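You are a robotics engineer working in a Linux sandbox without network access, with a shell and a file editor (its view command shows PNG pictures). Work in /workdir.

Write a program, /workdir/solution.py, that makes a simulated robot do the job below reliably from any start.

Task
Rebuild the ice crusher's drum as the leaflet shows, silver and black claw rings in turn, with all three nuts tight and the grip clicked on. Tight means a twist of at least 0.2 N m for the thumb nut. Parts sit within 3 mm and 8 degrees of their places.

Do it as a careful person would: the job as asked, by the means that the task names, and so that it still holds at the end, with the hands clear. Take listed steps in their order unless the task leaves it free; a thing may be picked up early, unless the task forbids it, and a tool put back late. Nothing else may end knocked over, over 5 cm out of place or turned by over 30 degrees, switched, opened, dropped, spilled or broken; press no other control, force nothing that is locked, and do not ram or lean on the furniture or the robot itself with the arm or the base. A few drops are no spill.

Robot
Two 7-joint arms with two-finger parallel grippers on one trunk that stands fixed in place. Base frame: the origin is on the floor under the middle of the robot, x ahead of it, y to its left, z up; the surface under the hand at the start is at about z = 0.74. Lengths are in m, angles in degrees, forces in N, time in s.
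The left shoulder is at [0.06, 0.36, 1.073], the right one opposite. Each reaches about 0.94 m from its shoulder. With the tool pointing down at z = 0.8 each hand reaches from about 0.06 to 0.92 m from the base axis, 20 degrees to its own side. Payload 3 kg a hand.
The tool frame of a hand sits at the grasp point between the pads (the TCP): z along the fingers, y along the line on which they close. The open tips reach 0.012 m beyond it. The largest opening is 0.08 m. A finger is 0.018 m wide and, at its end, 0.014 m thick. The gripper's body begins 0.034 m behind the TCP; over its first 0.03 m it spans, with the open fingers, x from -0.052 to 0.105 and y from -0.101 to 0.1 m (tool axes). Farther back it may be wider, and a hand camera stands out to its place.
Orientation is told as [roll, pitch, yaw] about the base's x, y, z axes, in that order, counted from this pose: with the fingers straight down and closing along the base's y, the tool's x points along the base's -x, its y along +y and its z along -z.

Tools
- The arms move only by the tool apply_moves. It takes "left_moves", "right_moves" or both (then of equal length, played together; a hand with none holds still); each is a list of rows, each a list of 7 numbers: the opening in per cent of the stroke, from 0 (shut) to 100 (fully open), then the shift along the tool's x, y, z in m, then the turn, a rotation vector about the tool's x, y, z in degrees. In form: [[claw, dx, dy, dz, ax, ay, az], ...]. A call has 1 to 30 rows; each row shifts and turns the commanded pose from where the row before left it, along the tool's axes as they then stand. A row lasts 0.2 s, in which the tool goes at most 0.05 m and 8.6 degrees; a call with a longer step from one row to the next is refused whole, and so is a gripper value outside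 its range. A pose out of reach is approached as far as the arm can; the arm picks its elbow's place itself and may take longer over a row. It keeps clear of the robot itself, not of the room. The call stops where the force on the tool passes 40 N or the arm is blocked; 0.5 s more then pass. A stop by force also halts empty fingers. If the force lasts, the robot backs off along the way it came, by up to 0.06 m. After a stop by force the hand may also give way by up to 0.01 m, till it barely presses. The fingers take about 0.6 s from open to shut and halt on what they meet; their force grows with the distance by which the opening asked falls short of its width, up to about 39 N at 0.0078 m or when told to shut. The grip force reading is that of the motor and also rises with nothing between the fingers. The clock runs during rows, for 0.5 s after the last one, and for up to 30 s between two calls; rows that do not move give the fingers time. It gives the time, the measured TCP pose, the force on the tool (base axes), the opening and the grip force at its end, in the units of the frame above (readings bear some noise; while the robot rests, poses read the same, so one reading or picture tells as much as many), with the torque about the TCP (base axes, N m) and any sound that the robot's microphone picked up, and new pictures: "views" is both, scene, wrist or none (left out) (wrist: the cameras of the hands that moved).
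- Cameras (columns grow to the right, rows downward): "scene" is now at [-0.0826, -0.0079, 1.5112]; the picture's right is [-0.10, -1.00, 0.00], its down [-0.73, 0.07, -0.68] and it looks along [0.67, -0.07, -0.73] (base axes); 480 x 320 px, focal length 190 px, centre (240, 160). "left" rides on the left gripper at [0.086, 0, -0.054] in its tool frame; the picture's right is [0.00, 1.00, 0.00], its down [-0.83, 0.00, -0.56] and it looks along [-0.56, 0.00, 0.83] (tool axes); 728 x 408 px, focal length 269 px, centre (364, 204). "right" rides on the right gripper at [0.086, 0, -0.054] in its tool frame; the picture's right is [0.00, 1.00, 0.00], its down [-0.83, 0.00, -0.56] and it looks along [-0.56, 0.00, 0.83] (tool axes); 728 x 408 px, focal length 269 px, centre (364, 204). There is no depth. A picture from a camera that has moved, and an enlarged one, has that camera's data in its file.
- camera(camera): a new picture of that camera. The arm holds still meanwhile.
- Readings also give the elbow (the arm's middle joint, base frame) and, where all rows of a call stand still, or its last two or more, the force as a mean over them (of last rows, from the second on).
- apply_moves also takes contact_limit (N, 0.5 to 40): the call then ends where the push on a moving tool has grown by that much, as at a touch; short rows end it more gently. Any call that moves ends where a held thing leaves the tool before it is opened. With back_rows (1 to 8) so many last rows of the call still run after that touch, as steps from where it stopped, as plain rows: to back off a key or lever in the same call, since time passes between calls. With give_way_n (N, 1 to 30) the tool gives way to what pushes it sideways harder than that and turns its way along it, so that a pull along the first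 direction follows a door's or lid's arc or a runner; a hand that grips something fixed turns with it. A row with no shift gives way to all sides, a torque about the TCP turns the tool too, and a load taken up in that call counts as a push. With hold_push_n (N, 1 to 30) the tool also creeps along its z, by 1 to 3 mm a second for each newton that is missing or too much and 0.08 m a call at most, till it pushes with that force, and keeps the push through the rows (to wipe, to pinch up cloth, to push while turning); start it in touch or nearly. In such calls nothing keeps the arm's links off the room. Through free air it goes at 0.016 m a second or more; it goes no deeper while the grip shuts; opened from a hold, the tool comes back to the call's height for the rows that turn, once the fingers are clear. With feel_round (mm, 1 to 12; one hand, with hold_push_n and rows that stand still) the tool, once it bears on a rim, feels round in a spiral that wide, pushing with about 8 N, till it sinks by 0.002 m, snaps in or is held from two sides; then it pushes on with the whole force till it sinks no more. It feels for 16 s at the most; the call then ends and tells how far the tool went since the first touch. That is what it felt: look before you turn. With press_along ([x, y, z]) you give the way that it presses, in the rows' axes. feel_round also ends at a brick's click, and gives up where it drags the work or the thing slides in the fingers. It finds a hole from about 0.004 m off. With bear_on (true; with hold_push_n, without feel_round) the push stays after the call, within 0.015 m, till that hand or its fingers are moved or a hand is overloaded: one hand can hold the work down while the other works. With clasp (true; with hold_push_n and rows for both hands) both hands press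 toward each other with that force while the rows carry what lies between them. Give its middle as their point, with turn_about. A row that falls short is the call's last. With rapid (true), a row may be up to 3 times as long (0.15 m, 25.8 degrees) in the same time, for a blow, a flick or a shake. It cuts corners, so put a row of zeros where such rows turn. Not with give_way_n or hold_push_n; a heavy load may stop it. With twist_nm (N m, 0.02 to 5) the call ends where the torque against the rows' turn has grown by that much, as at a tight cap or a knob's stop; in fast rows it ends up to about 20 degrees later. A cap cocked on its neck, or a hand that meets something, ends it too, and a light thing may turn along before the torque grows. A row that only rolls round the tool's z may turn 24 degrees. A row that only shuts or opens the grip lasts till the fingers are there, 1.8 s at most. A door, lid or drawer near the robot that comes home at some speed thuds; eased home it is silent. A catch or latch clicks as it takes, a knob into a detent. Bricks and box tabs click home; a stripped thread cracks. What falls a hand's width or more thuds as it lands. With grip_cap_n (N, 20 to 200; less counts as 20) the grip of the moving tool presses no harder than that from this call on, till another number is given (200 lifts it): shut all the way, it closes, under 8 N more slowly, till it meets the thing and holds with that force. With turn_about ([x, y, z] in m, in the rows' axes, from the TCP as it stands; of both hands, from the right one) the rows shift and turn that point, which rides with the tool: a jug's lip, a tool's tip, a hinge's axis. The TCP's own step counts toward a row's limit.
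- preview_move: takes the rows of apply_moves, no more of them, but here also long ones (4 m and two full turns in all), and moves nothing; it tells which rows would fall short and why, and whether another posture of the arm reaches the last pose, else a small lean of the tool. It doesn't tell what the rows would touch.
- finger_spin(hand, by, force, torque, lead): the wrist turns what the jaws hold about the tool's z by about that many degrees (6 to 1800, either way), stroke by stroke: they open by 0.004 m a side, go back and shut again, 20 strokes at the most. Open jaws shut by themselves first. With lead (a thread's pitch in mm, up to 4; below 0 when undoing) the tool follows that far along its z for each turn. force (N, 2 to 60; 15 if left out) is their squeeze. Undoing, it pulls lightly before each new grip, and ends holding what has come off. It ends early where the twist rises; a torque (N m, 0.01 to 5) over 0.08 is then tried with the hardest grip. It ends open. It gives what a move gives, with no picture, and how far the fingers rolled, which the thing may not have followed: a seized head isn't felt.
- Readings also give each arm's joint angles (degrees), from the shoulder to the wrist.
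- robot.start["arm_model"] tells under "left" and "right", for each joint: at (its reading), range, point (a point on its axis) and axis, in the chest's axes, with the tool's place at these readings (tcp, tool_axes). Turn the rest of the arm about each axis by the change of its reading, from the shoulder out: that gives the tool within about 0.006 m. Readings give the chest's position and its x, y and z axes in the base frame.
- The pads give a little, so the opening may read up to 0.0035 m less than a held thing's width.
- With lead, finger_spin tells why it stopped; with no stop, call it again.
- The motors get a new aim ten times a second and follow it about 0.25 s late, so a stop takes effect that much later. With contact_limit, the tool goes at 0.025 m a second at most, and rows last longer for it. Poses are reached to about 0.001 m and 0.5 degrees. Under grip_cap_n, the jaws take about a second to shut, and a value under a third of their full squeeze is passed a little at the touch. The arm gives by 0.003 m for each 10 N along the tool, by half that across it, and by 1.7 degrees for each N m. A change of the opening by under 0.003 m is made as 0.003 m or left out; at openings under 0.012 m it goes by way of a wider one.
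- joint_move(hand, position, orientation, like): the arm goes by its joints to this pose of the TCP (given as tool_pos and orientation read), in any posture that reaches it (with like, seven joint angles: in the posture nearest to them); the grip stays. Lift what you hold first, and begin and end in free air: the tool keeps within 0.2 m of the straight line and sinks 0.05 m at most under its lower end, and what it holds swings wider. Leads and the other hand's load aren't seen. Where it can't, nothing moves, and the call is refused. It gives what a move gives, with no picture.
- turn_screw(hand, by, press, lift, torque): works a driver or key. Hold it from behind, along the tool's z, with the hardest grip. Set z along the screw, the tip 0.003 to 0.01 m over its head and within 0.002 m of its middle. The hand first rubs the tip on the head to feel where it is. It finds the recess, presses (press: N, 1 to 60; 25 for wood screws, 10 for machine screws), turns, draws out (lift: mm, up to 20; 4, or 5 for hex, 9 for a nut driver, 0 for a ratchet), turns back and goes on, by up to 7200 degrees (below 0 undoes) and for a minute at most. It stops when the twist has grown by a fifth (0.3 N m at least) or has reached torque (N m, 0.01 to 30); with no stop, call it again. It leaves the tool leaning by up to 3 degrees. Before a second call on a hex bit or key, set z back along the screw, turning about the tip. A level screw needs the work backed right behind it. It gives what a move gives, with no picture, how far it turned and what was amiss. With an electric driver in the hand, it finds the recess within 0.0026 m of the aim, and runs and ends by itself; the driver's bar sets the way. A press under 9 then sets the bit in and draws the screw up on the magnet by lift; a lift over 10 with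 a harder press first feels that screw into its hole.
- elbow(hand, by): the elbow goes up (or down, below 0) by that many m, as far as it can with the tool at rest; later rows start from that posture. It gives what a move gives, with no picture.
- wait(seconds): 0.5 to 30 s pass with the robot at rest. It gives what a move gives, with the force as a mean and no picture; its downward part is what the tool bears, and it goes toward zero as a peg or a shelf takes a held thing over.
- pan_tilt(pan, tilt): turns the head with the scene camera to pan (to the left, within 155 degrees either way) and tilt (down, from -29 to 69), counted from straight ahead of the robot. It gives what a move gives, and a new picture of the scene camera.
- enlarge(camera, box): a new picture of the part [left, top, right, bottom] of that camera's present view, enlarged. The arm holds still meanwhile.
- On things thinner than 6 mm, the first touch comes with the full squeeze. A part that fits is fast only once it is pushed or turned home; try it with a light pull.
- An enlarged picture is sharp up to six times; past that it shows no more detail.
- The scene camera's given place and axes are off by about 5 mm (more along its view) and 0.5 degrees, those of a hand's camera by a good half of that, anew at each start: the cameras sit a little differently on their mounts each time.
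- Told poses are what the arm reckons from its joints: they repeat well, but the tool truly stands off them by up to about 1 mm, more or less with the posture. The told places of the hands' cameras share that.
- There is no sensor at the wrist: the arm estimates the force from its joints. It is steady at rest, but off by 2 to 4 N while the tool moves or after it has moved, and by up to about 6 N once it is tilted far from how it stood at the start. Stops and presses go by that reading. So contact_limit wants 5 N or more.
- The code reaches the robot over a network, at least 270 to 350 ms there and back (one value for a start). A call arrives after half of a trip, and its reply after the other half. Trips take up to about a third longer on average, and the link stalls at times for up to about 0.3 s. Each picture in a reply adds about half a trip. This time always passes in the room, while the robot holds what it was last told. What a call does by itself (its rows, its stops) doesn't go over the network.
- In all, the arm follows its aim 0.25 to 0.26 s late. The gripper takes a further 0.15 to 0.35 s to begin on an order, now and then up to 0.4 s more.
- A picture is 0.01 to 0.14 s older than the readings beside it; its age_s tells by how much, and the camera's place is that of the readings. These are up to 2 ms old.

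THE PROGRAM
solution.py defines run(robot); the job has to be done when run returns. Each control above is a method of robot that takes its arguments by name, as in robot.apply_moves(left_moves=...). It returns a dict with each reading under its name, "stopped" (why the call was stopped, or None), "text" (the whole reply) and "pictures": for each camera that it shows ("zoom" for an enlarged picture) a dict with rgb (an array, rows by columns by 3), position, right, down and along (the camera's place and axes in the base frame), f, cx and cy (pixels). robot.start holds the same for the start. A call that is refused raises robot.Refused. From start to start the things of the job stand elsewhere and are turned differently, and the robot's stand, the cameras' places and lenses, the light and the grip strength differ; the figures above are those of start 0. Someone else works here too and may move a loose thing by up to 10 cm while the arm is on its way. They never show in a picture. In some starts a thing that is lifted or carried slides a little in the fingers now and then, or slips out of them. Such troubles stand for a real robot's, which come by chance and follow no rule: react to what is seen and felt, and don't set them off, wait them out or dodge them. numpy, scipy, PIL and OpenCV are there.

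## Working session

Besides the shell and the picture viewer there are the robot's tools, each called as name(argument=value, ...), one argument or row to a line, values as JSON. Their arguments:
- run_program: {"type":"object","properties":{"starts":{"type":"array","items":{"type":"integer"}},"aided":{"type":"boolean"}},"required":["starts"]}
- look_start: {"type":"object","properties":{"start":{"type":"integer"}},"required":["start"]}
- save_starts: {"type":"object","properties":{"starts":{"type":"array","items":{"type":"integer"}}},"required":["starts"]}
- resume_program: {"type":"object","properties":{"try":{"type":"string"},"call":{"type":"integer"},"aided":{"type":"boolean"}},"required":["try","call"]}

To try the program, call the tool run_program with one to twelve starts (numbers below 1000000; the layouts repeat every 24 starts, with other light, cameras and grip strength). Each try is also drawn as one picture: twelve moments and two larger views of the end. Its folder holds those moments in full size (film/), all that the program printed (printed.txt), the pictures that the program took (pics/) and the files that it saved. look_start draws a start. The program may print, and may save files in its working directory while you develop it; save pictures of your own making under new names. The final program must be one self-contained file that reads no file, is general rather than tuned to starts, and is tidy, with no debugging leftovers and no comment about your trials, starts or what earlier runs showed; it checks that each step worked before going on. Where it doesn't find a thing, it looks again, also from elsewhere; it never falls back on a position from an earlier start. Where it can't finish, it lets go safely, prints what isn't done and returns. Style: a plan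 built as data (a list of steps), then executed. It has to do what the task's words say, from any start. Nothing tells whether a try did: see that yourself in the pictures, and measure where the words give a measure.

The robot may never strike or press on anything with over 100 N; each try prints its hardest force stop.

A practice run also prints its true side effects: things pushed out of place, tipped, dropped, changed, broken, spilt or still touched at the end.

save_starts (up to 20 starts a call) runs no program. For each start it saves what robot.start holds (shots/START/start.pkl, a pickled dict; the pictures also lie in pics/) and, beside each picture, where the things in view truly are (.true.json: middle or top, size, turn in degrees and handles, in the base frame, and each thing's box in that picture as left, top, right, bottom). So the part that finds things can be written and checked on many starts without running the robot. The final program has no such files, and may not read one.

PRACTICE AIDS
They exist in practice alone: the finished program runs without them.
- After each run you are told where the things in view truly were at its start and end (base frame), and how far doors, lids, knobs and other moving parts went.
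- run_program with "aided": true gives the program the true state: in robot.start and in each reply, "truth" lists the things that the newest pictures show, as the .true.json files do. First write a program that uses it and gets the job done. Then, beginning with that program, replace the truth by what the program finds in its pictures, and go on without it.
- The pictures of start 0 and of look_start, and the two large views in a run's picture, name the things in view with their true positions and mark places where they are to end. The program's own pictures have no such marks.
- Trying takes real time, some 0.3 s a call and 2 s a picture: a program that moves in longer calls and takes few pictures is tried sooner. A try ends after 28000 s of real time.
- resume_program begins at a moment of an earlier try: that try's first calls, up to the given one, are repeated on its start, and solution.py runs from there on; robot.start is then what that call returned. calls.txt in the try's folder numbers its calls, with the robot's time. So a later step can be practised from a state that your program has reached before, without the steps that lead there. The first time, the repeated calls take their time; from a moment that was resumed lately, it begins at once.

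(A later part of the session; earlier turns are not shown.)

```bash
cd /workdir && cat src/e_find.py
```

```text
# ---------------------------------------------------------------- finding parts

TABLE, MAT, NEST = 0.740, 0.012, 0.011
CELL, LEVEL, BINS = 1.25 * MM, 4 * MM, 8
LEVEL_POSE, UPSIDE_DOWN, ON_SIDE = np.eye(4), turn("x", 180), turn("x", 90)


def tilts(degrees, directions):
    return [turn("z", a) @ turn("x", d) @ turn("z", -a) for d in degrees for a in directions]


class Kind:
    """A sort of part.

    period is its symmetry about its own axis, lies lists the ways it may rest with the likelier ones first,
    twins are turns that a picture may confuse with the true pose, and tint bounds its colour against the mat's,
    as log2 of red to green, blue to green, and green.
    """

    def __init__(self, name, shape, period, sure, tint, lies, twins=()):
        self.name, self.shape, self.period, self.sure, self.lies = name, shape, period, sure, lies
        self.tint, self.twins = np.array(tint).T, [LEVEL_POSE, *twins]
        self.stencils = {}

    def stencil(self, stage):
        """For each lie: its pose, edge points seen from above with their directions, inner points and spins."""
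        if stage not in self.stencils:
            self.stencils[stage] = [self._stencil(lie) for lie in self.lies[stage]]
        return self.stencils[stage]

    def _stencil(self, lie):
        shape = self.shape
        T = shift(*-put(lie, shape.middle)) @ lie
        T = shift(z=-put(T, shape.points)[:, 2].min()) @ T
        index = shape.outline(put(inv(T), (0.01, 0.013, 10.0)))
        points, tangents = put(T, shape.points[index]), shape.tangents[index] @ T[:3, :3].T
        keep = (np.abs(tangents[:, 2]) < 0.8) & (points[:, 2] < 45 * MM)
        points, directions = points[keep], np.arctan2(tangents[keep, 1], tangents[keep, 0])
        reach = np.linalg.norm(points[:, :2], axis=1).max()
        chosen = scattered(np.c_[points / reach, np.cos(2 * directions), np.sin(2 * directions)], 48)
        inner = put(T, shape.bulk)
        inner = inner[inner[:, 2] < 25 * MM]
        period = self.period if abs(lie[2, 2]) > 0.999 else 360
        spins = np.linspace(0, period, int(np.ceil(np.radians(period) * reach / (2.6 * MM))), endpoint=False)
        return T, points[chosen], directions[chosen], inner[np.linspace(0, len(inner) - 1, 14).astype(int)[1:-1]], spins


def about(at, T):
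    return shift(*at) @ T @ inv(shift(*at))


ROUND, EIGHT_WAYS = 1e-3, range(0, 360, 45)
METAL, TEAL = [(-0.1, 0.6), (-0.6, 0.2), (-1.3, 2)], [(-1.2, -0.1), (-0.4, 0.1), (-3, -0.2)]
SILVER, BLACK = ring_shape(30), ring_shape(0)
STAND = Kind("base", BASE, 360, 1.0, TEAL, [[LEVEL_POSE], [], []],
             [about(BASE.middle, turn("z", a)) for a in (-6, -3, 3, 6, 174, 177, 180, 183, 186)])
PLATE = Kind("top plate", plate_shape(), 360, 1.1, TEAL, [[LEVEL_POSE], tilts([14], EIGHT_WAYS), []])
CRANK = Kind("crank", crank_shape(), 360, 1.05, METAL,
             [[LEVEL_POSE], tilts([9], (90, 270)) + tilts([18], EIGHT_WAYS), tilts([90], (0, 180))])
COMB = Kind("comb", comb_shape(), 360, 1.2, METAL, [[LEVEL_POSE], tilts([18], EIGHT_WAYS), [UPSIDE_DOWN, turn("y", 90)]],
            [turn("z", 180), about((0, 0, 0.007), UPSIDE_DOWN)])
RING = Kind("ring", BLACK, 60, 0.85, [(-0.3, 0.9), (-0.9, 0.5), (-6, 2)],
            [[LEVEL_POSE], tilts([18], (0, 30)), [UPSIDE_DOWN] + tilts([158], (0, 30))])
NUT = Kind("nut", nut_shape(), ROUND, 1.4, [(0.8, 5), (-1, 0.5), (-4, 1)], [[LEVEL_POSE], tilts([25, 45, 65], [0]), [ON_SIDE]])
BUSH = Kind("bush", bush_shape(), ROUND, 1.35, [(0, 1.3), (-3, -0.15), (-2.5, 2)],
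            [[LEVEL_POSE, UPSIDE_DOWN], tilts([25, 45, 135, 155], [0]), tilts([70, 90], [0])],
            [about((0, 0, 0.002), UPSIDE_DOWN)])
GRIP = Kind("grip", grip_shape(), ROUND, 1.05, [(-0.4, 0.7), (-0.7, 0.4), (-7, -0.6)],
            [[ON_SIDE], tilts([68, 112], [0]), [LEVEL_POSE, UPSIDE_DOWN]], [about((0, 0, 0.02), UPSIDE_DOWN)])


class Sheet:
    """A view's edge directions and colours, laid out on level planes above the table."""

    def __init__(self, view):
        self.view, self.rim = view, int(0.1 / CELL)
        axes = [view.eye[0] + np.arange(-0.16, 0.30, CELL), view.eye[1] + np.arange(-0.28, 0.28, CELL)]
        self.spots = np.stack(np.meshgrid(*axes, indexing="ij"), -1)
        self.planes, self.tints = {}, {}

    def pixels(self, level):
        height = np.full((*self.spots.shape[:2], 1), TABLE + MAT / 2 + level * LEVEL)
        return self.view.project(np.concatenate([self.spots, height], -1))

    def edges(self, level):
        if level not in self.planes:
            pixels = self.pixels(level)
            field = edge_field(sample(self.view.smooth(0.7), pixels), 0.7) * self.view.within(pixels)[..., None]
            self.planes[level] = [np.pad((100 * field @ np.float32([np.cos(a), -np.sin(a)])).astype(np.int16), self.rim)
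                                  for a in np.arange(BINS) * 2 * np.pi / BINS]
        return self.planes[level]

    def tinted(self, kind):
        if kind not in self.tints:
            colours = sample(self.view.colours, self.pixels(2))
            fits = ((colours > kind.tint[0]) & (colours < kind.tint[1])).all(2)
            self.tints[kind] = np.pad(200 * (fits.astype(np.int16) - 1), self.rim)
        return self.tints[kind]

    def matches(self, kind, stage, most):
        """The best places, as (score, pose), for this kind in the lies of one stage."""
        rows, columns = self.spots.shape[:2]
        best, which, poses = np.zeros((rows, columns), np.int16), np.zeros((rows, columns), np.int16), []
        for lie, points, directions, inner, spins in kind.stencil(stage):
            planes = [self.edges(level) for level in np.rint(points[:, 2] / LEVEL).astype(int)]
            for spin in spins:
                spun = turn("z", spin)
                cells = np.rint(put(spun, np.vstack([points, inner]))[:, :2] / CELL).astype(int) + self.rim
                bins = np.rint((directions + np.radians(spin)) / np.pi * BINS).astype(int) % BINS
                layers = [plane[k] for plane, k in zip(planes, bins)] + [self.tinted(kind)] * len(inner)
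                total = np.zeros_like(best)
                for layer, (i, j) in zip(layers, cells):
                    total += layer[i:i + rows, j:j + columns]
                which[total > best] = len(poses)
                np.maximum(best, total, out=best)
                poses.append(spun @ lie)
        found = []
        while len(found) < most and best.max() > 700:
            i, j = np.unravel_index(best.argmax(), best.shape)
            found.append((best[i, j] / 4800, shift(*self.spots[i, j], TABLE + MAT / 2) @ poses[which[i, j]]))
            cv2.circle(best, (int(j), int(i)), int(12 * MM / CELL), 0, -1)
        return found


class Part:
    """A part as it was seen."""

    def __init__(self, kind, T, shape=None, merit=0.0):
        self.kind, self.pose, self.shape, self.merit, self.darkest = kind, T, shape or kind.shape, merit, 0.0

    @property
    def middle(self):
        return put(self.pose, self.shape.middle)

    def shade(self, view):
        """How bright a ring's claws are against the mat."""
        claws = ngon(0.021, 6, 27 + 30 * (self.shape is SILVER)) @ np.eye(2, 3) + 0.004 * UP
        return np.median(sample(view.colours, view.project(put(self.pose, claws)))[:, 2])

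    def dye(self, black):
        """Make this a black or a silver ring: their claws stand differently to the bore."""
        shape = BLACK if black else SILVER
        if shape is not self.shape:
            self.pose, self.shape = self.pose @ turn("z", 30), shape

    def points(self):
        return put(self.pose, np.vstack([self.shape.bulk, self.shape.points[::5]]))

    def overlaps(self, other):
        if np.linalg.norm(self.middle - other.middle) > self.shape.radius + other.shape.radius:
            return False
        distances = cKDTree(other.points()[:, :2]).query(self.points()[:, :2])[0]
        return (distances < (NEST if other.kind is STAND else 2 * MM)).mean() > (0.7 if other.kind is STAND else 0.3)


def clear_views(views, point):
    """The views that show the point, the nearest first."""
    showing = [view for view in views if view.within(view.project(point), 15) and not view.blocked(point[None])[0]]
    return sorted(showing, key=lambda view: np.linalg.norm(view.eye - point))


def levelled(shape, T):
    """T turned about the shape's middle till its axis is upright or level, whichever is nearer."""
    axis = T[:3, 2]
    aim = unit(axis * (1, 1, 0) if abs(axis[2]) < 0.7 else axis * UP)
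    return about(put(T, shape.middle), pose(Rotation.align_vectors([aim], [axis])[0].as_matrix())) @ T


def best_lie(shape, starts, views, ranges, reaches, may_tilt=True):
    """The best fit from any of the starts. A tilted pose has to fit clearly better than a level one."""
    def fitted(T, tilt):
        start = aligned(shape, T, views, ranges, step=reaches[0] / 2.5)
        return Fit(shape, start, views, spread(5, tilt, 6, ranges[2] + 1), reaches, most=200)

    free = max((fitted(T, 7 if may_tilt else 0.4) for T in starts), key=lambda fit: fit.score)
    level = levelled(shape, free.pose)
    if apart(level, free.pose)[1] > 16:
        return free
    return max(fitted(level, 0.4), free, key=lambda fit: fit.score - 0.05 * (fit is free))


def confirmed(kind, T, likeness, views):
    """The part that a match stands for, with its pose fitted to the nearest views; None if they don't bear it out."""
    shape, showing = kind.shape, clear_views(views, put(T, kind.shape.middle))
    if len(showing) < 2:
        return None
    views = [showing[0], *showing[1:5][-2:]]
    fit = best_lie(shape, [T @ twin for twin in kind.twins], views, (6, 6, 8), (3, 2, 1.2), kind is not STAND)
    foot = put(fit.pose, shape.points)[:, 2].min()
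    if fit.score < 0.45 or not TABLE - 6 * MM < foot < TABLE + MAT + 7 * MM:
        return None
    part = Part(kind, fit.pose, merit=fit.score + likeness)
    if kind is RING:
        part.darkest = min(part.shade(view) for view in showing[:8])
    return part


def find_parts(views, wanted, known=()):
    """Up to the wanted number of each kind, apart from the known parts. Odd lies are tried only where needed."""
    sheets, candidates, found = [Sheet(view) for view in views[1::2]], [], []
    for stage, penalty in enumerate((0.0, 0.05, 0.25)):
        for kind, count in wanted.items():
            sure = [part for part in found if part.merit > 0]
            if sum(part.kind is kind for part in sure) >= count:
                continue
            matches = [match for sheet in sheets for match in sheet.matches(kind, stage, count + 2)]
            tries = 3 * count + 3
            for likeness, T in sorted(matches, key=lambda match: -match[0]):
                if tries and not any(Part(kind, T).overlaps(other) for other in [*sure, *known]):
                    part, tries = confirmed(kind, T, likeness - kind.sure - penalty, views), tries - 1
                    candidates += [part] if part else []
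                    sure += [part] if part and part.merit > 0 else []
            found = []
            for part in sorted(candidates, key=lambda p: -p.merit):
                room = sum(other.kind is part.kind for other in found) < wanted[part.kind]
                if room and not any(part.overlaps(other) for other in [*found, *known]):
                    found.append(part)
    return found


def on_blue(view, pixels):
    return (np.abs(sample(view.colours, pixels)) < (0.13, 0.13, 0.9)).all(-1)


def find_mat(views):
    """Points that cover the top of the mat."""
    spots = np.stack(np.meshgrid(np.arange(0.2, 1.1, 2 * MM), np.arange(-0.7, 0.7, 2 * MM), [TABLE + MAT]), -1)[:, :, 0]
    blue, seen = np.zeros(spots.shape[:2]), np.zeros(spots.shape[:2])
    for view in views:
        pixels = view.project(spots)
        near = view.within(pixels) & (np.linalg.norm(spots - view.eye, axis=2) < 0.46)
        blue += near & on_blue(view, pixels)
        seen += near
    mask = cv2.morphologyEx((blue > 0.5 * seen).astype(np.uint8), cv2.MORPH_OPEN, np.ones((7, 7), np.uint8))
    outlines = cv2.findContours(mask, cv2.RETR_EXTERNAL, cv2.CHAIN_APPROX_SIMPLE)[0]
    if outlines:
        mask[:] = 0
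        cv2.fillPoly(mask, [np.rint(cv2.boxPoints(cv2.minAreaRect(max(outlines, key=cv2.contourArea)))).astype(np.int32)], 1)
    return spots[mask > 0]


def stereo(first, second, parts):
    """Points of whatever stands up from the table in two neighbouring views, less the parts and the fingers."""
    if put(inv(first.camera), second.eye)[0] < 0:
        first, second = second, first
    lens = np.array([[first.f, 0, first.centre[0]], [0, first.f, first.centre[1]], [0, 0, 1]])
    between, size = inv(second.camera) @ first.camera, tuple(int(n) for n in first.size)
    *frames, depths = cv2.stereoRectify(lens, None, lens, None, size, between[:3, :3].copy(), between[:3, 3:].copy())[:5]
    maps = [cv2.initUndistortRectifyMap(lens, None, frames[k], frames[k + 2], size, cv2.CV_32FC1) for k in (0, 1)]
    pair = [cv2.copyMakeBorder(cv2.remap(cv2.GaussianBlur(view.rgb, (0, 0), 0.7), *grid, cv2.INTER_LINEAR),
                               0, 0, 144, 0, cv2.BORDER_CONSTANT) for view, grid in zip((first, second), maps)]
    matcher = cv2.StereoSGBM_create(16, 128, 5, P1=600, P2=3600, disp12MaxDiff=1, uniquenessRatio=15,
                                    speckleWindowSize=50, speckleRange=1, mode=cv2.STEREO_SGBM_MODE_HH)
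    disparity = matcher.compute(*pair)[:, 144:].astype(np.float32) / 16
    points = put(first.camera, cv2.reprojectImageTo3D(disparity, depths)[disparity >= 16] @ frames[0])
    points = points[(points[:, 2] > TABLE + MAT + 5 * MM) & (np.linalg.norm(points - first.eye, axis=1) < 0.48)]
    for view in (first, second):
        known = np.zeros(first.size[::-1], np.uint8)
        for things, width in ((view.blocks, 25), ([(part.shape, part.pose) for part in parts], 13)):
            pixels = view.project(np.vstack([put(T, np.vstack([shape.bulk, shape.points])) for shape, T in things]))
            marks = np.zeros_like(known)
            marks[tuple(pixels[view.within(pixels, 0)].astype(int).T[::-1])] = 1
            known |= cv2.dilate(marks, np.ones((width, width), np.uint8))
        points = points[view.within(view.project(points))]
        column, row = view.project(points).astype(int).T
        points = points[known[row, column] == 0]
    return points


def find_clutter(pairs, parts, mat, cell=5 * MM):
    """Points on everything else that stands on the table. The mat's own smooth face gives only false ones."""
    seen = [np.unique(np.floor(stereo(*pair, parts) / cell), axis=0, return_counts=True) for pair in pairs]
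    clouds = [(cells[counts >= 3] + 0.5) * cell for cells, counts in seen]
    points = np.unique(np.vstack(clouds), axis=0)
    witnesses = sum(cKDTree(cloud).query(points)[0] < 2.5 * cell for cloud in clouds if len(cloud))
    neighbours = cKDTree(points).query_ball_point(points, 4 * cell, return_length=True)
    see_through = sum(view.within(view.project(points)) & on_blue(view, view.project(points)) for view, _ in pairs)
    off_mat = cKDTree(mat[:, :2]).query(points[:, :2])[0] > cell
    return points[off_mat & (see_through < 2) & ((witnesses >= 2) & (neighbours >= 6) | (neighbours >= 30))]
```

```bash
cd /workdir && cat src/f_grasp.py src/h_run.py; ls dev; cat dev/mk.sh dev/rs.sh dev/full.py dev/off.py
```

```text
# ---------------------------------------------------------------- grasps

class Grasp(NamedTuple):
    tool: np.ndarray    # in the part's frame
    width: float
    lean: float         # between the tool's axis and the part's
    cost: float


def pinches(centre, width, spins, cost=0.0, backs=(3, 5, 7, 8, 9.5)):
    """Grasps on two opposite faces: spun about the part's axis, leaned about the closing line, and drawn back (mm)."""
    return [Grasp(upright(np.array(centre) * MM, spin) @ turn("y", lean) @ shift(z=-back * MM), width * MM, abs(lean),
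                  cost + 0.03 * back)
            for spin in spins for lean in range(-165, 181, 15) for back in backs]


def ring_grasps(phase):
    """By the hub's flats or corners, or across the tips of two claws where the ring lies upside down."""
    by_claws = pinches((0, 0, 2.5), 68, range(phase + 14, phase + 374, 60), 0, (3, 6))
    return (pinches((0, 0, 11.5), 26, range(30, 360, 60), 0, (7, 8)) + pinches((0, 0, 11.5), 26, range(0, 360, 60), 0.6, (7, 8))
            + [grasp for grasp in by_claws if grasp.lean > 120])


ALL_ROUND, ALONG_X, ALONG_Y = range(0, 360, 15), (90, 270), (0, 180)
GRASPS = {
    SILVER: ring_grasps(30),
    BLACK: ring_grasps(0),
    COMB.shape: (pinches((0, -22, 7), 16, ALONG_X) + pinches((0, 27, 7), 16, ALONG_X, 0.3)
                 + pinches((0, -28, 7), 16, ALONG_X, 0.5) + pinches((0, 0, 7), 76, ALONG_Y, 2.0)),
    PLATE.shape: (pinches((22, 0, 5), 40, ALONG_Y) + pinches((0, 0, 5), 40, ALONG_Y, 0.5)
                  + pinches((47, 30, 5), 18, ALONG_X, 1.0) + pinches((47, -30, 5), 18, ALONG_X, 1.0)),
    BUSH.shape: pinches((0, 0, 6.5), 28, ALL_ROUND, backs=(5, 7.5, 9.5)),
    NUT.shape: pinches((0, 0, 6), 26.7, ALL_ROUND, backs=(5, 8, 9.5)),
    CRANK.shape: (pinches((0, 0, 9), 24, ALONG_Y, 0, (5, 8)) + pinches((0, 0, 9), 24, (30, 150, 210, 330), 0.5, (5, 8))
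                  + pinches((-24, 0, 4.5), 15.3, ALONG_Y, 2.0) + pinches((-50, 0, 4.5), 16.2, ALONG_Y, 3.0)),
    GRIP.shape: (pinches((0, 0, 12), 22, ALL_ROUND, backs=(3.3, 5)) + pinches((0, 0, 20), 22, ALL_ROUND, 0.3, (3.3, 5))
                 + pinches((0, 0, 29), 22, ALL_ROUND, 0.1, (3.3, 5, 7.5))),
}


def crowding(tool, opening, hazards):
    """The cost of bringing the open hand to this pose. A hazard is points, and for margins (mm) the cost per mm inside."""
    rooms = [(clearance(tool, opening, points, 0.06) / MM, margins) for points, margins in hazards]
    return sum(weight * max(0.0, margin - room) for room, margins in rooms for margin, weight in margins.items())


def cheapest(options, surcharge):
    """Options (cost, ...) in the order of their cost plus a surcharge, which is worked out only where needed."""
    heap = [(option[0], number, False) for number, option in enumerate(options)]
    heapq.heapify(heap)
    while heap:
        cost, number, whole = heapq.heappop(heap)
        if whole:
            yield cost, *options[number][1:]
        else:
            heapq.heappush(heap, (cost + surcharge(*options[number][1:]), number, True))


def run(robot):
    job = Job(robot)
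    try:
        job.calibrate()
        for step in PLAN:
            job.do(step)
        print("The drum is rebuilt.")
    except (Trouble, robot.Refused) as trouble:
        print(f"Stopped: {trouble}. Not done: {', '.join(step.name for step in PLAN[len(job.done):])}.")
    job.let_go()
base.py
base0.pkl
base1.pkl
base2.pkl
black_p.pkl
bush_p.pkl
comb_p.pkl
crank_p.pkl
dbg.py
e1.py
e2.py
e3.py
e4.py
e5.py
e6.py
e7.py
e8.py
found0.pkl
found1.pkl
found10.pkl
found11.pkl
found2.pkl
found3.pkl
found4.pkl
found5.pkl
found6.pkl
found7.pkl
found8.pkl
found9.pkl
full.py
grip_p.pkl
leaf.png
lib.py
lib2.py
m.png
m1.png
m2.png
mk.sh
mont.py
mounts.pkl
nut_p.pkl
off.py
p.sh
plate_p.pkl
rect.py
rs.sh
silver_p.pkl
sv.py
sv2.py
t1.py
t10.py
t11.py
t12.py
t13.py
t14.py
t15.py
t16.py
t2.py
t20.py
t21.py
t22.py
t23.py
t24.py
t3.py
t4.py
t5.py
t6.py
t7.py
t8.py
t9.py
tr.py
trace.py
#!/bin/bash
# dev build: sources + tracing + experiment; optional 2nd arg = state pickle to embed as STATE
cd /workdir; cat src/a_geom.py src/b_vision.py src/c_parts.py src/d_hand.py src/e_find.py src/f_grasp.py src/g_job.py dev/dbg.py dev/trace.py > solution.py
if [ -n "$2" ]; then python3 -c "
import base64,zlib,sys
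print('import base64,zlib\nSTATE=pickle.loads(zlib.decompress(base64.b64decode(%r)))'%base64.b64encode(zlib.compress(open('$2','rb').read())))" >> solution.py; fi
cat dev/$1 >> solution.py; python3 -c "import solution"
#!/bin/bash
# rs.sh exp.py RUN TAG : build for a resume and tell the call number
cd /workdir; d=$(ls -d runs/$(printf %03d $2)_start${4:-*} | head -1); dev/mk.sh $1 $d/state_$3.pkl
python3 - <<P
import pickle
t=pickle.load(open('$d/state_$3.pkl','rb'))['t']
L=[l.split() for l in open('$d/calls.txt') if l[0].isdigit()]
k=min(range(len(L)),key=lambda i:abs(float(L[i][1])-t))
while k+1<len(L) and L[k+1][3] in('enlarge','camera'): k+=1
print('$d',t,L[k])
P


def run(robot):
    job = Job(robot)
    try:
        job.calibrate()
        for step in PLAN:
            job.do(step)
        print("The drum is rebuilt.")
    except (Trouble, robot.Refused) as trouble:
        print(f"Stopped: {trouble}. Not done: {', '.join(step.name for step in PLAN[len(job.done):])}.")
    job.let_go()
import sys,glob
sys.path.insert(0,'/workdir/dev')
src=''.join(open(f'/workdir/{f}.py').read() for f in 'src/a_geom src/b_vision src/c_parts src/d_hand src/e_find src/f_grasp src/g_job dev/dbg dev/trace'.split())
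open('/tmp/off_src.py','w').write(src); exec(compile(src,'/tmp/off_src.py','exec'))
from mont import mont
def JOB(run,tag,start='*'): return load_state(None,pickle.load(open(glob.glob(f'/workdir/runs/{run:03d}_start{start}/state_{tag}.pkl')[0],'rb')))
```

```bash
cd /workdir && sed -n 1,270p src/g_job.py
```

```text
# ---------------------------------------------------------------- the plan

class Step(NamedTuple):
    name: str
    kind: Kind
    shape: Shape
    seat: np.ndarray    # where the part ends, in the base's frame
    tip: float          # the top of the post that it goes on
    threaded: float     # the height from which the post guides it home
    finish: str         # slide, press or screw; or aside, for a part that is only moved out of the way

    @property
    def most_lean(self):
        return {"screw": 0, "aside": 180}.get(self.finish, 30)


SHAFT, RODS, PIN = 0.1375, 0.1055, 0.137
CRANK_SEAT = shift(z=0.1075)


def level_steps(level):
    colour, shape = (("silver", SILVER), ("black", BLACK))[level % 2]
    return [Step(f"{colour} ring {level + 1}", RING, shape, shift(z=0.014 * level), SHAFT, 0.102, "slide"),
            Step(f"comb {level + 1}", COMB, COMB.shape, shift(0.047, 0, 0.014 * level), RODS, 0.095, "slide")]


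PLAN = [
    *(step for level in range(6) for step in level_steps(level)),
    Step("top plate", PLATE, PLATE.shape, shift(z=0.084), SHAFT, 0.097, "slide"),
    Step("bush", BUSH, BUSH.shape, shift(z=0.094), SHAFT, 0.101, "press"),
    Step("first rod nut", NUT, NUT.shape, shift(0.047, 0.030, 0.094), RODS, RODS - 0.0035, "screw"),
    Step("second rod nut", NUT, NUT.shape, shift(0.047, -0.030, 0.094), RODS, RODS - 0.0035, "screw"),
    Step("crank", CRANK, CRANK.shape, CRANK_SEAT, SHAFT, 0.112, "slide"),
    Step("thumb nut", NUT, NUT.shape, shift(z=0.1255), SHAFT, SHAFT - 0.0035, "screw"),
    Step("grip", GRIP, GRIP.shape, shift(-0.080, 0, 0.1165), PIN, 0.128, "press"),
]
PITCH, SNUG, TIGHT, HARDEST_TWIST = 1.25 * MM, 0.32, 0.45, 0.7
PUSHES = ((15, 0.003), (28, 0.003), (40, 0.003), (40, 0.005))   # the force in N, and the step that sets the speed
TRAVEL, STAND_OFF, HOVER, LONGEST_SLIDE = 0.955, 0.06, SHAFT + 0.035, 0.088
MEETING_PLACE = (0.50, 0.0, 1.06)
TRIES = 6


# ---------------------------------------------------------------- moving about and looking

def raised(T, *others):
    """T lifted till the hand, turned as in any of these poses, passes over the posts."""
    tilt = np.radians(min(90, max(angle(S[:3, 2], -UP) for S in (T, *others))))
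    height = TRAVEL + max(0.0, 0.105 * np.sin(tilt) - 0.036 * np.cos(tilt) - 0.012)
    return shift(z=max(0.0, height - T[2, 3])) @ T


class Bench:
    """Both hands, and what they know of the table."""

    def __init__(self, robot):
        self.hands = [Hand(robot, "left"), Hand(robot, "right")]
        self.base, self.loose, self.done, self.surveys = None, [], [], 0
        self.mat = self.clutter = np.zeros((0, 3))

    def other(self, hand):
        return self.hands[hand is self.hands[0]]

    def route(self, hand, goal):
        """Up, across and down to the goal, swinging toward the robot if something tall stands in the way."""
        first, last = raised(hand.aim, goal), raised(goal, hand.aim)
        tall = self.clutter[self.clutter[:, 2] > TRAVEL - 0.05]
        routes = [[first, shift(-pull) @ first, shift(-pull) @ last, last] for pull in (0.0, 0.06, 0.12)]
        room = lambda route: min(0.02, *(clearance(T, STROKE, tall) for T in hand.path(route, 0.04, 15)))
        return [*max(routes, key=room), goal]

    def travel(self, hand, goal, opening=None):
        distance, degrees = apart(hand.aim, goal)
        path = [goal] if distance < 0.02 and degrees < 10 else self.route(hand, goal)
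        stopped = hand.move(*path, opening=opening, settle=1)
        if stopped:
            raise Trouble(f"the {hand.side} hand was stopped on its way: {stopped}")
        hand.lift_elbow()

    def park(self, hand):
        if not hand.parked:
            self.travel(hand, hand.rest)

    def go(self, hand, goal, opening=None):
        """Bring a hand to a pose in free air, with the other one out of its way."""
        self.park(self.other(hand))
        self.travel(hand, goal, opening)

    def calibrate(self):
        for hand in self.hands:
            for x, lean in ((0.45, 20), (0.35, 30), (0.50, 10)):
                self.go(hand, upright((x, 0.22 * hand.sign, 1.0), lean=(0, lean, 0)))
                if hand.calibrate():
                    break
            else:
                raise Trouble(f"the {hand.side} camera does not show its fingers")

    def built(self):
        return [Part(STAND, self.base)] + [Part(step.kind, self.base @ step.seat, step.shape) for step in self.done]

    def blocks(self, but=None):
        return [(part.shape, part.pose) for part in self.built() if part.kind is not but]

    def survey(self):
        """Look the table over, each time from other places; find the base, the loose parts, the mat and the clutter."""
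        back, aside = ((0.0, 0.0), (0.03, -0.05), (0.06, 0.06))[self.surveys % 3]
        self.surveys += 1
        rows = []
        for hand in self.hands:
            for x, lean, order in ((0.44, 20, -1), (0.64, 15, 1)):
                rows.append([])
                for y in (0.10, 0.17, 0.24, 0.31)[::order]:
                    tool = upright((0, 0, 0), lean=(0, lean, 0))
                    eye = np.array([x - back, (y + aside) * hand.sign, 1.08])
                    self.go(hand, shift(*(eye - (tool @ CAMERA_IN_TOOL)[:3, 3])) @ tool, STROKE)
                    rows[-1].append(hand.look(blocks=self.blocks() if self.done else []))
        views, to_do = [view for row in rows for view in row], PLAN[len(self.done):]
        wanted = {} if self.done else {STAND: 1}
        for kind in (PLATE, CRANK, COMB, RING, NUT, GRIP, BUSH):
            wanted[kind] = sum(step.kind is kind for step in to_do)
        found = find_parts(views, wanted, self.built() if self.done else [])
        rings = sorted((part for part in found if part.kind is RING), key=lambda ring: ring.darkest)
        for rank, ring in enumerate(rings):
            ring.dye(rank < sum(step.shape is BLACK for step in to_do) if len(rings) == wanted[RING] else ring.darkest < -1.6)
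        self.loose = [part for part in found if part.kind is not STAND]
        self.base = next((part.pose for part in found if part.kind is STAND), self.base)
        self.mat = find_mat(views)
        if self.base is None or not len(self.mat):
            raise Trouble("the base is not to be seen")
        self.clutter = find_clutter([pair for row in rows for pair in zip(row, row[1:])], self.loose + self.built(), self.mat)

    def inspect(self, hand, part):
        """Measure a loose part from near by."""
        view = hand.look_at(part.shape, part.pose, 0.012, self.blocks())
        fit = best_lie(part.shape, [part.pose @ twin for twin in part.kind.twins], [view], (9, 9, 0), (2.5, 1.5, 0.7, 0.4))
        if fit.score < 0.4:
            raise Trouble(f"the {part.kind.name} is not where it was seen")
        part.pose = fit.pose

    def in_hand(self, hand, shape, held, blocks=()):
        """The pose, in the tool's frame, of the part that was last known to be held so."""
        view = hand.look_at(shape, hand.pose @ held, 0.008, blocks)
        fit = Fit(shape, view.tool @ held, [view], spread(2, 4))
        if fit.score < 0.6:
            starts = [view.tool @ turn("y", a) @ held @ turn("z", b) for a in (0, -10, 10, -20, 20) for b in (0, -10, 10)]
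            fits = [Fit(shape, aligned(shape, T, [view], (6, 6, 6)), [view], spread(3, 6), most=200) for T in starts]
            fit = max(fit, *fits, key=lambda f: f.score)
        if fit.score < 0.3:
            raise Trouble("the part is not to be seen in the hand")
        return inv(view.tool) @ fit.pose

    def find_seat(self, step, hand, blocks=()):
        """Measure the step's post as this hand sees it from where it is; returns the pose of the seat on it."""
        low = 0.014 * sum(done.kind is RING for done in self.done) - 0.014
        around = put(self.base, [(x, y, z) for x in (-0.03, 0.07) for y in (-0.045, 0.045) for z in (low, 0.14)])
        view = hand.look(around, [*self.blocks(but=STAND), *blocks])
        fit = Fit(BASE, aligned(BASE, self.base, [view], (4, 4, 0), step=0.5), [view], spread(2, 0.25, 0.7, 1.0), (1.5, 0.7, 0.4))
        if fit.score > 0.35:
            self.base = levelled(BASE, fit.pose)
        if step.kind is not GRIP:
            return (fit.pose if fit.score > 0.35 else self.base) @ step.seat
        view = hand.look_at(CRANK.shape, self.base @ CRANK_SEAT, 0.008, [*self.blocks(but=CRANK), *blocks])
        fit = max((Fit(CRANK.shape, self.base @ CRANK_SEAT @ turn("z", a), [view], spread(1, 1, 3), (2, 1, 0.5))
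                   for a in range(-6, 7, 2)), key=lambda f: f.score)
        if fit.score < 0.35:
            raise Trouble("the crank's pin is not to be seen")
        return fit.pose @ inv(CRANK_SEAT) @ step.seat

    def on_post(self, step, hand, seat, least):
        """Where the step's part is seen on its post, with at least this score; None if it isn't there."""
        shape, doubt = step.shape, spread(0.5, 1, 3, 2)
        for span in (0.004, step.tip - step.seat[2, 3] + 0.004):
            corners = put(seat, shape.corners(0.008))
            view = hand.look(np.vstack([corners, corners + span * UP]), self.blocks())
            fit = max((Fit(shape, shift(z=rise) @ seat, [view], doubt, (2, 1, 0.5), most=250) for rise in np.arange(0, span, 0.003)),
                      key=lambda f: f.score)
            if fit.score > 0.55:
                break
        return fit.pose if fit.score > least else None


# ---------------------------------------------------------------- taking hold

class Handler(Bench):
    """Picks parts up, passes them from hand to hand and sets them down."""

    def hazards(self, part):
        """What the hand has to keep off while it takes this part, the two tall sorts first."""
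        near = lambda points, reach: points[np.linalg.norm(points[:, :2] - part.middle[:2], axis=1) < reach]
        table = np.stack(np.meshgrid(*[np.arange(-0.16, 0.16, 0.006)] * 2, [0]), -1).reshape(-1, 3) + (*part.middle[:2], TABLE)
        ground = np.vstack([table, near(self.mat, 0.06), near(self.mat[::11], 0.16)])
        foot = part.points()[:, 2].min()
        ground[:, 2] += np.clip(wrap(foot - TABLE, MAT), -2 * MM, 2 * MM)
        others = np.vstack([np.zeros((0, 3))] + [p.points()[::3] for p in self.loose if p is not part])
        built = np.vstack([p.points()[::3] for p in self.built()])
        nest = put(self.base, [(x, y, -0.004) for x in np.arange(-0.066, 0.082, 0.004) for y in np.arange(-0.06, 0.061, 0.004)])
        clutter = near(self.clutter, 0.2)
        low = clutter[:, 2] < TABLE + 0.04
        return [(near(np.vstack([built, nest]), 0.25), {6: 0.4, 1: 10.0}), (clutter[~low], {16: 0.25, 6: 0.8, 0: 3.0}),
                (ground, {1.5: 3.0}), (part.points(), {1.5: 1.0}), (near(others, 0.2), {4: 0.6, 0: 1.0}), (clutter[low], {5: 0.3})]

    def seated(self, step, hand, held, near):
        """The tool's pose with the part on its seat, turned as its symmetry allows to suit the wrist."""
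        tools = [self.base @ step.seat @ turn("z", a) @ inv(held) for a in np.arange(0, 360, max(step.kind.period, 15))]
        return min(tools, key=lambda T: hand.effort(T) + abs(hand.unwound(T) - hand.unwound(near)) / 1000)

    def release_height(self, tool, opening):
        """How far above this pose the hand has to stay to keep off what is built."""
        points = np.vstack([part.points()[::2] for part in self.built()])
        points, low, high = points[points[:, 2] > tool[2, 3] - 0.06], -0.2 * MM, 0.16
        while high - low > 0.2 * MM:
            rise = (low + high) / 2
            free = clearance(shift(z=rise) @ tool, opening, points[points[:, 2] > tool[2, 3] + rise - 0.06], 0.1) > 1.2 * MM
            low, high = (low, rise) if free else (rise, high)
        return max(high, 0.0)

    def way_home(self, step, hand, grasp, near):
        """The tool's poses over the post and at its lowest; none if this grasp can't bring the part far enough."""
        seat, height = self.seated(step, hand, inv(grasp.tool), near), step.seat[2, 3]
        rise = self.release_height(seat, grasp.width + 0.006)
        if rise > (0.5 * MM if step.finish == "screw" else step.threaded - height):
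            return []
        return [shift(z=HOVER - height) @ seat, shift(z=rise) @ seat]

    def partner(self, step, taker, held, width):
        """A grasp with which the taker gets a part that the other hand holds so, and can bring it home; or None."""
        giver = put(inv(held), hand_points(width + 0.008))
        hazards = [(giver, {2.5: 4.0, 12: 0.1}), (Part(step.kind, LEVEL_POSE, step.shape).points(), {1.5: 1.0})]
        options = [(grasp.cost + grasp.lean / 30, grasp) for grasp in GRASPS[step.shape] if grasp.lean <= step.most_lean]
        for cost, grasp in cheapest(options, lambda grasp: crowding(grasp.tool, grasp.width + 0.010, hazards)):
            if cost > 6:
                return None
            if self.way_home(step, taker, grasp, taker.aim):
                return grasp

    @staticmethod
    def offered(step, held):
        """A nut goes on either way up, so the side that faces away from the hand counts as its top."""
        return held @ about(NUT.shape.middle, UPSIDE_DOWN) if step.kind is NUT and held[2, 2] < 0 else held

    def choose(self, step, parts):
        """The part, hand, grasp and opening that serve best; the grasp may be one that needs the other hand afterwards."""
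        options, hazards, costs = [], {part: self.hazards(part) for part in parts}, {}
        for part in parts:
            for grasp in GRASPS[step.shape]:
                tool = part.pose @ grasp.tool
                tilt = angle(tool[:3, 2], -UP)
                if tilt < 48:
                    cost = grasp.cost + tilt / 25 + (4 if grasp.lean > step.most_lean else min(grasp.lean, 30) / 30)
                    options += [(cost + extra + 4 * max(0, -hand.sign * tool[1, 3]) + hand.strain(tool) ** 4, part, hand, grasp,
                                 min(STROKE, grasp.width + play))
                                for hand in self.hands if hand.strain(tool) < 0.95 for play, extra in ((0.012, 0), (0.007, 0.4))]

        def once(key, work, *arguments):
            if key not in costs:
                costs[key] = work(*arguments)
            return costs[key]

        def squeeze(part, grasp, opening):
            tool = part.pose @ grasp.tool
            above = [shift(z=z) @ tool @ shift(z=-STAND_OFF) for z in (0.0, 0.04, 0.08)]
            cost = crowding(tool, opening, hazards[part])
            return cost if cost > 30 else max(cost, *(crowding(T, max(opening, 0.045), hazards[part][:2]) for T in above))

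        def surcharge(part, hand, grasp, opening):
            cost = once((part, id(grasp), opening), squeeze, part, grasp, opening)
            if grasp.lean > step.most_lean or step.finish == "aside" or cost > 30:
                return cost
```

```bash
cd /workdir && sed -n 270,520p src/g_job.py
```

```text
                return cost
            seat = self.seated(step, hand, inv(grasp.tool), part.pose @ grasp.tool)
            if step.seat[2, 3] + LONGEST_SLIDE < step.threaded:
                cost += once(id(grasp), self.release_height, seat, grasp.width + 0.006) > LONGEST_SLIDE
            return cost + 2 * hand.strain(seat) ** 6

        previews = 0
        for cost, part, hand, grasp, opening in cheapest(options, surcharge):
            if cost > 30 or previews > 80:
                break
            tool, held, serves, home = part.pose @ grasp.tool, self.offered(step, inv(grasp.tool)), True, []
            if grasp.lean > step.most_lean:
                serves = once(tuple(held[:3, 2:].round(4).flat), self.partner, step, self.other(hand), held, grasp.width)
            elif step.finish != "aside":
                serves = home = self.way_home(step, hand, grasp, tool)
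            if serves:
                self.park(self.other(hand))
                previews += 1
                if hand.reaches(raised(tool @ shift(z=-STAND_OFF)), tool, raised(tool), *home):
                    return part, hand, grasp, opening
        raise Trouble(f"there is no way to take the {step.kind.name}")

    def grip(self, hand, tool, grasp, opening):
        """Bring the open fingers round a part and shut them; backs off again where that fails."""
        hand.move(tool @ shift(z=-0.04), opening=opening, settle=1)
        for _ in range(2):
            if hand.move(tool, contact_limit=8, step=0.01, settle=1) is None:
                break
        if apart(hand.pose, tool)[0] > 3 * MM or abs(hand.jaws(0) - grasp.width) > 4.5 * MM:
            hand.jaws(opening)
            hand.move(tool @ shift(z=-STAND_OFF), step=0.02)
            raise Trouble("the fingers did not get hold of the part")

    def pick(self, step, parts):
        """Take one of the parts. Returns the hand, and the part's pose in its tool frame once it is held fit to go on."""
        if not parts:
            raise Trouble(f"no {step.kind.name} for it is to be seen")
        for _ in range(3):
            part, hand, grasp, opening = self.choose(step, parts)
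            planned = part.pose @ grasp.tool
            self.go(hand, planned @ shift(z=-STAND_OFF), max(opening, 0.045))
            self.inspect(hand, part)
            tool, parts = part.pose @ grasp.tool, [part]
            if apart(tool, planned)[0] < 0.008 and apart(tool, planned)[1] < 7:
                break
        self.grip(hand, tool, grasp, opening)
        held = inv(hand.pose) @ part.pose
        back = 0.03 if part in self.loose else 0.0
        self.loose = [other for other in self.loose if other is not part]
        hand.move(shift(z=0.01) @ tool, shift(z=0.02) @ tool @ shift(z=-back), step=0.02)
        if not hand.holding:
            raise Trouble(f"the {step.kind.name} has left the fingers")
        return (hand, held) if grasp.lean <= step.most_lean else self.hand_over(step, hand, held)

    def hand_over(self, step, giver, held):
        """Pass the part to the other hand, which takes it the right way up. Returns that hand and its hold."""
        taker = self.other(giver)
        self.travel(giver, raised(giver.aim))
        held = self.offered(step, self.in_hand(giver, step.shape, held, self.blocks()))
        grasp = self.partner(step, taker, held, giver.width)
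        if grasp is None:
            raise Trouble("the other hand cannot get at the part")
        across = Rotation.align_vectors([(0, giver.sign, 0)], [grasp.tool[:3, 2] - held[2, :3]])[0].as_matrix()
        places = [shift(*MEETING_PLACE) @ turn("y", a) @ pose(across) @ shift(*-grasp.tool[:3, 3]) for a in range(0, 360, 15)]
        for place in sorted(places, key=lambda T: giver.effort(T @ inv(held)) ** 2 + taker.effort(T @ grasp.tool) ** 2)[:8]:
            ready = place @ grasp.tool @ shift(z=-STAND_OFF)
            aside = shift(y=0.1 * taker.sign) @ ready
            if giver.reaches(raised(giver.aim, place @ inv(held)), place @ inv(held)):
                self.travel(giver, place @ inv(held))
                if taker.reaches(aside, ready, place @ grasp.tool):
                    break
        else:
            raise Trouble("the hands cannot meet")
        self.travel(taker, aside, max(grasp.width + 0.010, 0.045))
        held = self.in_hand(giver, step.shape, held)
        taker.move(giver.pose @ held @ grasp.tool @ shift(z=-STAND_OFF), settle=1)
        told = giver.pose @ held
        seen = taker.pose @ self.in_hand(taker, step.shape, inv(taker.pose) @ told, giver.fingers())
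        part = nudged(told, 0.5 * gap(seen, told) * (1, 1, 1, 0, 0, 0)) if apart(seen, told)[0] < 4 * MM else told
        self.grip(taker, part @ grasp.tool, grasp, grasp.width + 0.010)
        giver.jaws(giver.width + 0.008)
        giver.move(giver.aim @ shift(z=-0.08), step=0.02)
        giver.move(shift(y=0.06 * giver.sign) @ giver.aim)
        return taker, inv(taker.pose) @ part

    def set_down(self, hand):
        """Put what the hand holds on a free place of the mat. Returns the tool's pose at letting go."""
        drum = [Part(step.kind, self.base @ step.seat) for step in PLAN]
        things = np.vstack([part.points()[::3] for part in self.loose + drum] + [self.clutter])
        spots, on_mat = self.mat[::7, :2], cKDTree(self.mat[:, :2])
        off_edge = np.max([on_mat.query(spots + side)[0] for side in ngon(0.05, 8)], axis=0)
        room = np.minimum(cKDTree(things[:, :2]).query(spots)[0], 0.15) - 3 * off_edge
        x, y = spots[(room - 0.05 * np.linalg.norm(spots - (0.58, 0.15 * hand.sign), axis=1)).argmax()]
        self.go(hand, upright((x, y, TABLE + MAT + 0.07)))
        hand.move(upright((x, y, TABLE + MAT + 0.012)), contact_limit=7, step=0.003)
        tool = hand.pose
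        hand.jaws(hand.width + 0.012)
        hand.move(shift(z=STAND_OFF) @ tool, step=0.02, settle=1)
        return tool

    def make_room(self, step):
        """Move those parts away that the hand could not get at under this step's part."""
        roof = cKDTree(Part(step.kind, self.base @ step.seat).points()[:, :2])
        for part in [p for p in self.loose if p.kind is not step.kind and roof.query(p.middle[:2])[0] < 0.11]:
            hand, held = self.pick(step._replace(kind=part.kind, shape=part.shape, finish="aside"), [part])
            part.pose = levelled(part.shape, self.set_down(hand) @ held)
            self.inspect(hand, part)
            self.loose.append(part)

    def let_go(self):
        """Get both hands empty and out of the way."""
        for hand in sorted(self.hands, key=lambda h: h.holding):
            if not hand.holding and not hand.parked:
                hand.move(hand.aim @ shift(z=-0.05), step=0.02)
            for _ in range(3):
                try:
                    if hand.holding:
                        self.set_down(hand)
                    self.park(hand)
                    break
                except Trouble:
                    hand.move(raised(hand.aim))
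                    hand.lift_elbow()


# ---------------------------------------------------------------- putting in place

class Job(Handler):
    """Carries out the steps of the plan."""

    @staticmethod
    def lean_on(hand, seat):
        hand.push(10)

    @staticmethod
    def wiggle(hand, seat):
        hand.push(8, *(about(seat[:3, 3], turn("z", a)) @ hand.aim for a in (4, -4, 0)), twist_nm=0.4)

    @staticmethod
    def feel(hand, seat):
        hand.push(10, feel_round=2)

    def put_on(self, step, hand, held):
        """Thread the held part on its post and lower it as far as the hand can go. Returns its seat and its pose."""
        bottom = step.seat[2, 3] + step.shape.low[2]
        for _ in range(3):
            tool = self.seated(step, hand, held, hand.pose)
            self.go(hand, shift(z=HOVER - bottom) @ tool)
            held = self.in_hand(hand, step.shape, held, self.blocks())
            seat = self.find_seat(step, hand, [(step.shape, hand.pose @ held)])
            spin = heading((inv(seat) @ tool @ held)[:3, 0])
            tool = seat @ turn("z", spin - wrap(spin, step.kind.period)) @ inv(held)
            lowest = shift(z=self.release_height(tool, hand.width + 0.006) + 0.5 * MM) @ tool
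            height = lambda: step.seat[2, 3] + (inv(seat) @ hand.pose @ held)[2, 3]
            hand.move(shift(z=step.tip - bottom + 0.005) @ tool, step=0.02, contact_limit=12, settle=1)
            hand.move(lowest, step=0.005, contact_limit=8, settle=1)
            for coax in (self.lean_on, self.wiggle, self.feel, None):
                if not hand.holding:
                    raise Trouble(f"the {step.kind.name} has left the fingers")
                if height() < step.threaded + 1 * MM:
                    return seat, hand.pose @ held
                if coax:
                    coax(hand, seat)
                    hand.move(shift(z=lowest[2, 3] - hand.pose[2, 3]) @ hand.pose, step=0.005, contact_limit=8, settle=1)
        raise Trouble("it does not go on its post")

    def withdraw(self, step, hand):
        """Let go of the part on its post and lift the hand clear."""
        if hand.holding:
            hand.jaws(hand.width + 0.006)
        hand.move(shift(z=max(0.0, self.base[2, 3] + max(HOVER, step.seat[2, 3] + 0.06) + 0.02 - hand.aim[2, 3])) @ hand.aim, settle=1)

    def slide(self, step, hand, seat, part):
        self.withdraw(step, hand)

    def press(self, step, hand, seat, part):
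        """Push the part home with the finger ends, harder each time. The grip has to click; the bush makes no sound."""
        self.withdraw(step, hand)
        top = put(seat, step.shape.high * UP) + 0.012 * UP
        tool = upright(top, spin_and_lean(hand.aim)[0])
        self.travel(hand, shift(z=max(0.06, hand.aim[2, 3] - top[2])) @ tool,
                    0.016 if step.tip > step.seat[2, 3] + step.shape.high[2] else 0.0)
        hand.move(shift(z=part[2, 3] - seat[2, 3] + 0.004) @ tool, step=0.02, contact_limit=10, settle=1)
        clicked = lambda: step.kind is GRIP and any(either.clicked for either in self.hands)
        for newtons, speed in PUSHES:
            hand.move(shift(z=-0.035) @ tool, step=speed, contact_limit=newtons)
            if clicked() or step.kind is BUSH and newtons == 40 and hand.pose[2, 3] < top[2] + 3 * MM:
                break
        self.withdraw(step, hand)
        if step.kind is GRIP and not clicked():
            raise Trouble("it has not clicked")

    def screw(self, step, hand, seat, part):
        """Run the nut down, then tighten it till the twist is there or the hardest grip slips on it."""
        if not hand.holding:
            tool = upright(put(seat, (0, 0, 0.0145 + part[2, 3] - seat[2, 3])), spin_and_lean(hand.aim)[0])
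            self.travel(hand, shift(z=STAND_OFF) @ tool, 0.04)
            self.grip(hand, tool, GRASPS[step.shape][0], 0.04)
        lowest, stops = hand.pose[2, 3] - part[2, 3] + seat[2, 3], 0
        for _ in range(7):
            twist, idle = hand.spin(1800, PITCH, SNUG + 0.06 * stops)
            stops += bool(twist) or idle > 500
            if stops > (0 if hand.pose[2, 3] < lowest + 2.5 * MM else 2):
                break
        if hand.pose[2, 3] > lowest + 3 * MM:
            hand.spin(-720, PITCH, HARDEST_TWIST)
            raise Trouble("it does not run down its thread")
        slipped = 0.0
        for _ in range(5):
            twist, idle = hand.spin(450, PITCH, HARDEST_TWIST)
            slipped += idle
            if twist > TIGHT or slipped > 250:
                return self.withdraw(step, hand)
        raise Trouble("it has not come tight")

    def attempt(self, step, afresh):
        """One try at a step; afresh, it first looks at the post and, if need be, at the whole table."""
        part, stuck = None, []
        if afresh and self.base is not None:
            place = put(self.base @ step.seat, (0, 0, 0))
            hand = self.hands[int(place[1] < 0)]
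            self.go(hand, upright((*place[:2], self.base[2, 3] + 0.22)), 0.05)
            seat = self.find_seat(step, hand)
            part = self.on_post(step, hand, seat, 0.5)
        if part is None and (afresh or not self.surveys):
            self.survey()
        if part is not None and step.finish == "slide" and part[2, 3] > seat[2, 3] + 2.5 * MM:
            part, stuck = None, [Part(step.kind, part, step.shape)]
        if part is None:
            if step.kind is CRANK:
                self.make_room(step)
            hand, held = self.pick(step, stuck or [loose for loose in self.loose if loose.shape is step.shape])
            seat, part = self.put_on(step, hand, held)
        getattr(self, step.finish)(step, hand, seat, part)
        part = self.on_post(step, hand, seat, 0.35)
        if part is None or part[2, 3] > seat[2, 3] + 2.5 * MM:
            raise Trouble("it is not on its seat")

    def do(self, step):
        for hand in self.hands:
            hand.clicked = False
        for number in range(TRIES):
            try:
                self.attempt(step, afresh=number > 0)
                self.done.append(step)
                return
            except Trouble as trouble:
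                print(f"{step.name}: {trouble}")
                self.let_go()
        raise Trouble(f"the {step.name} could not be put in place")
```

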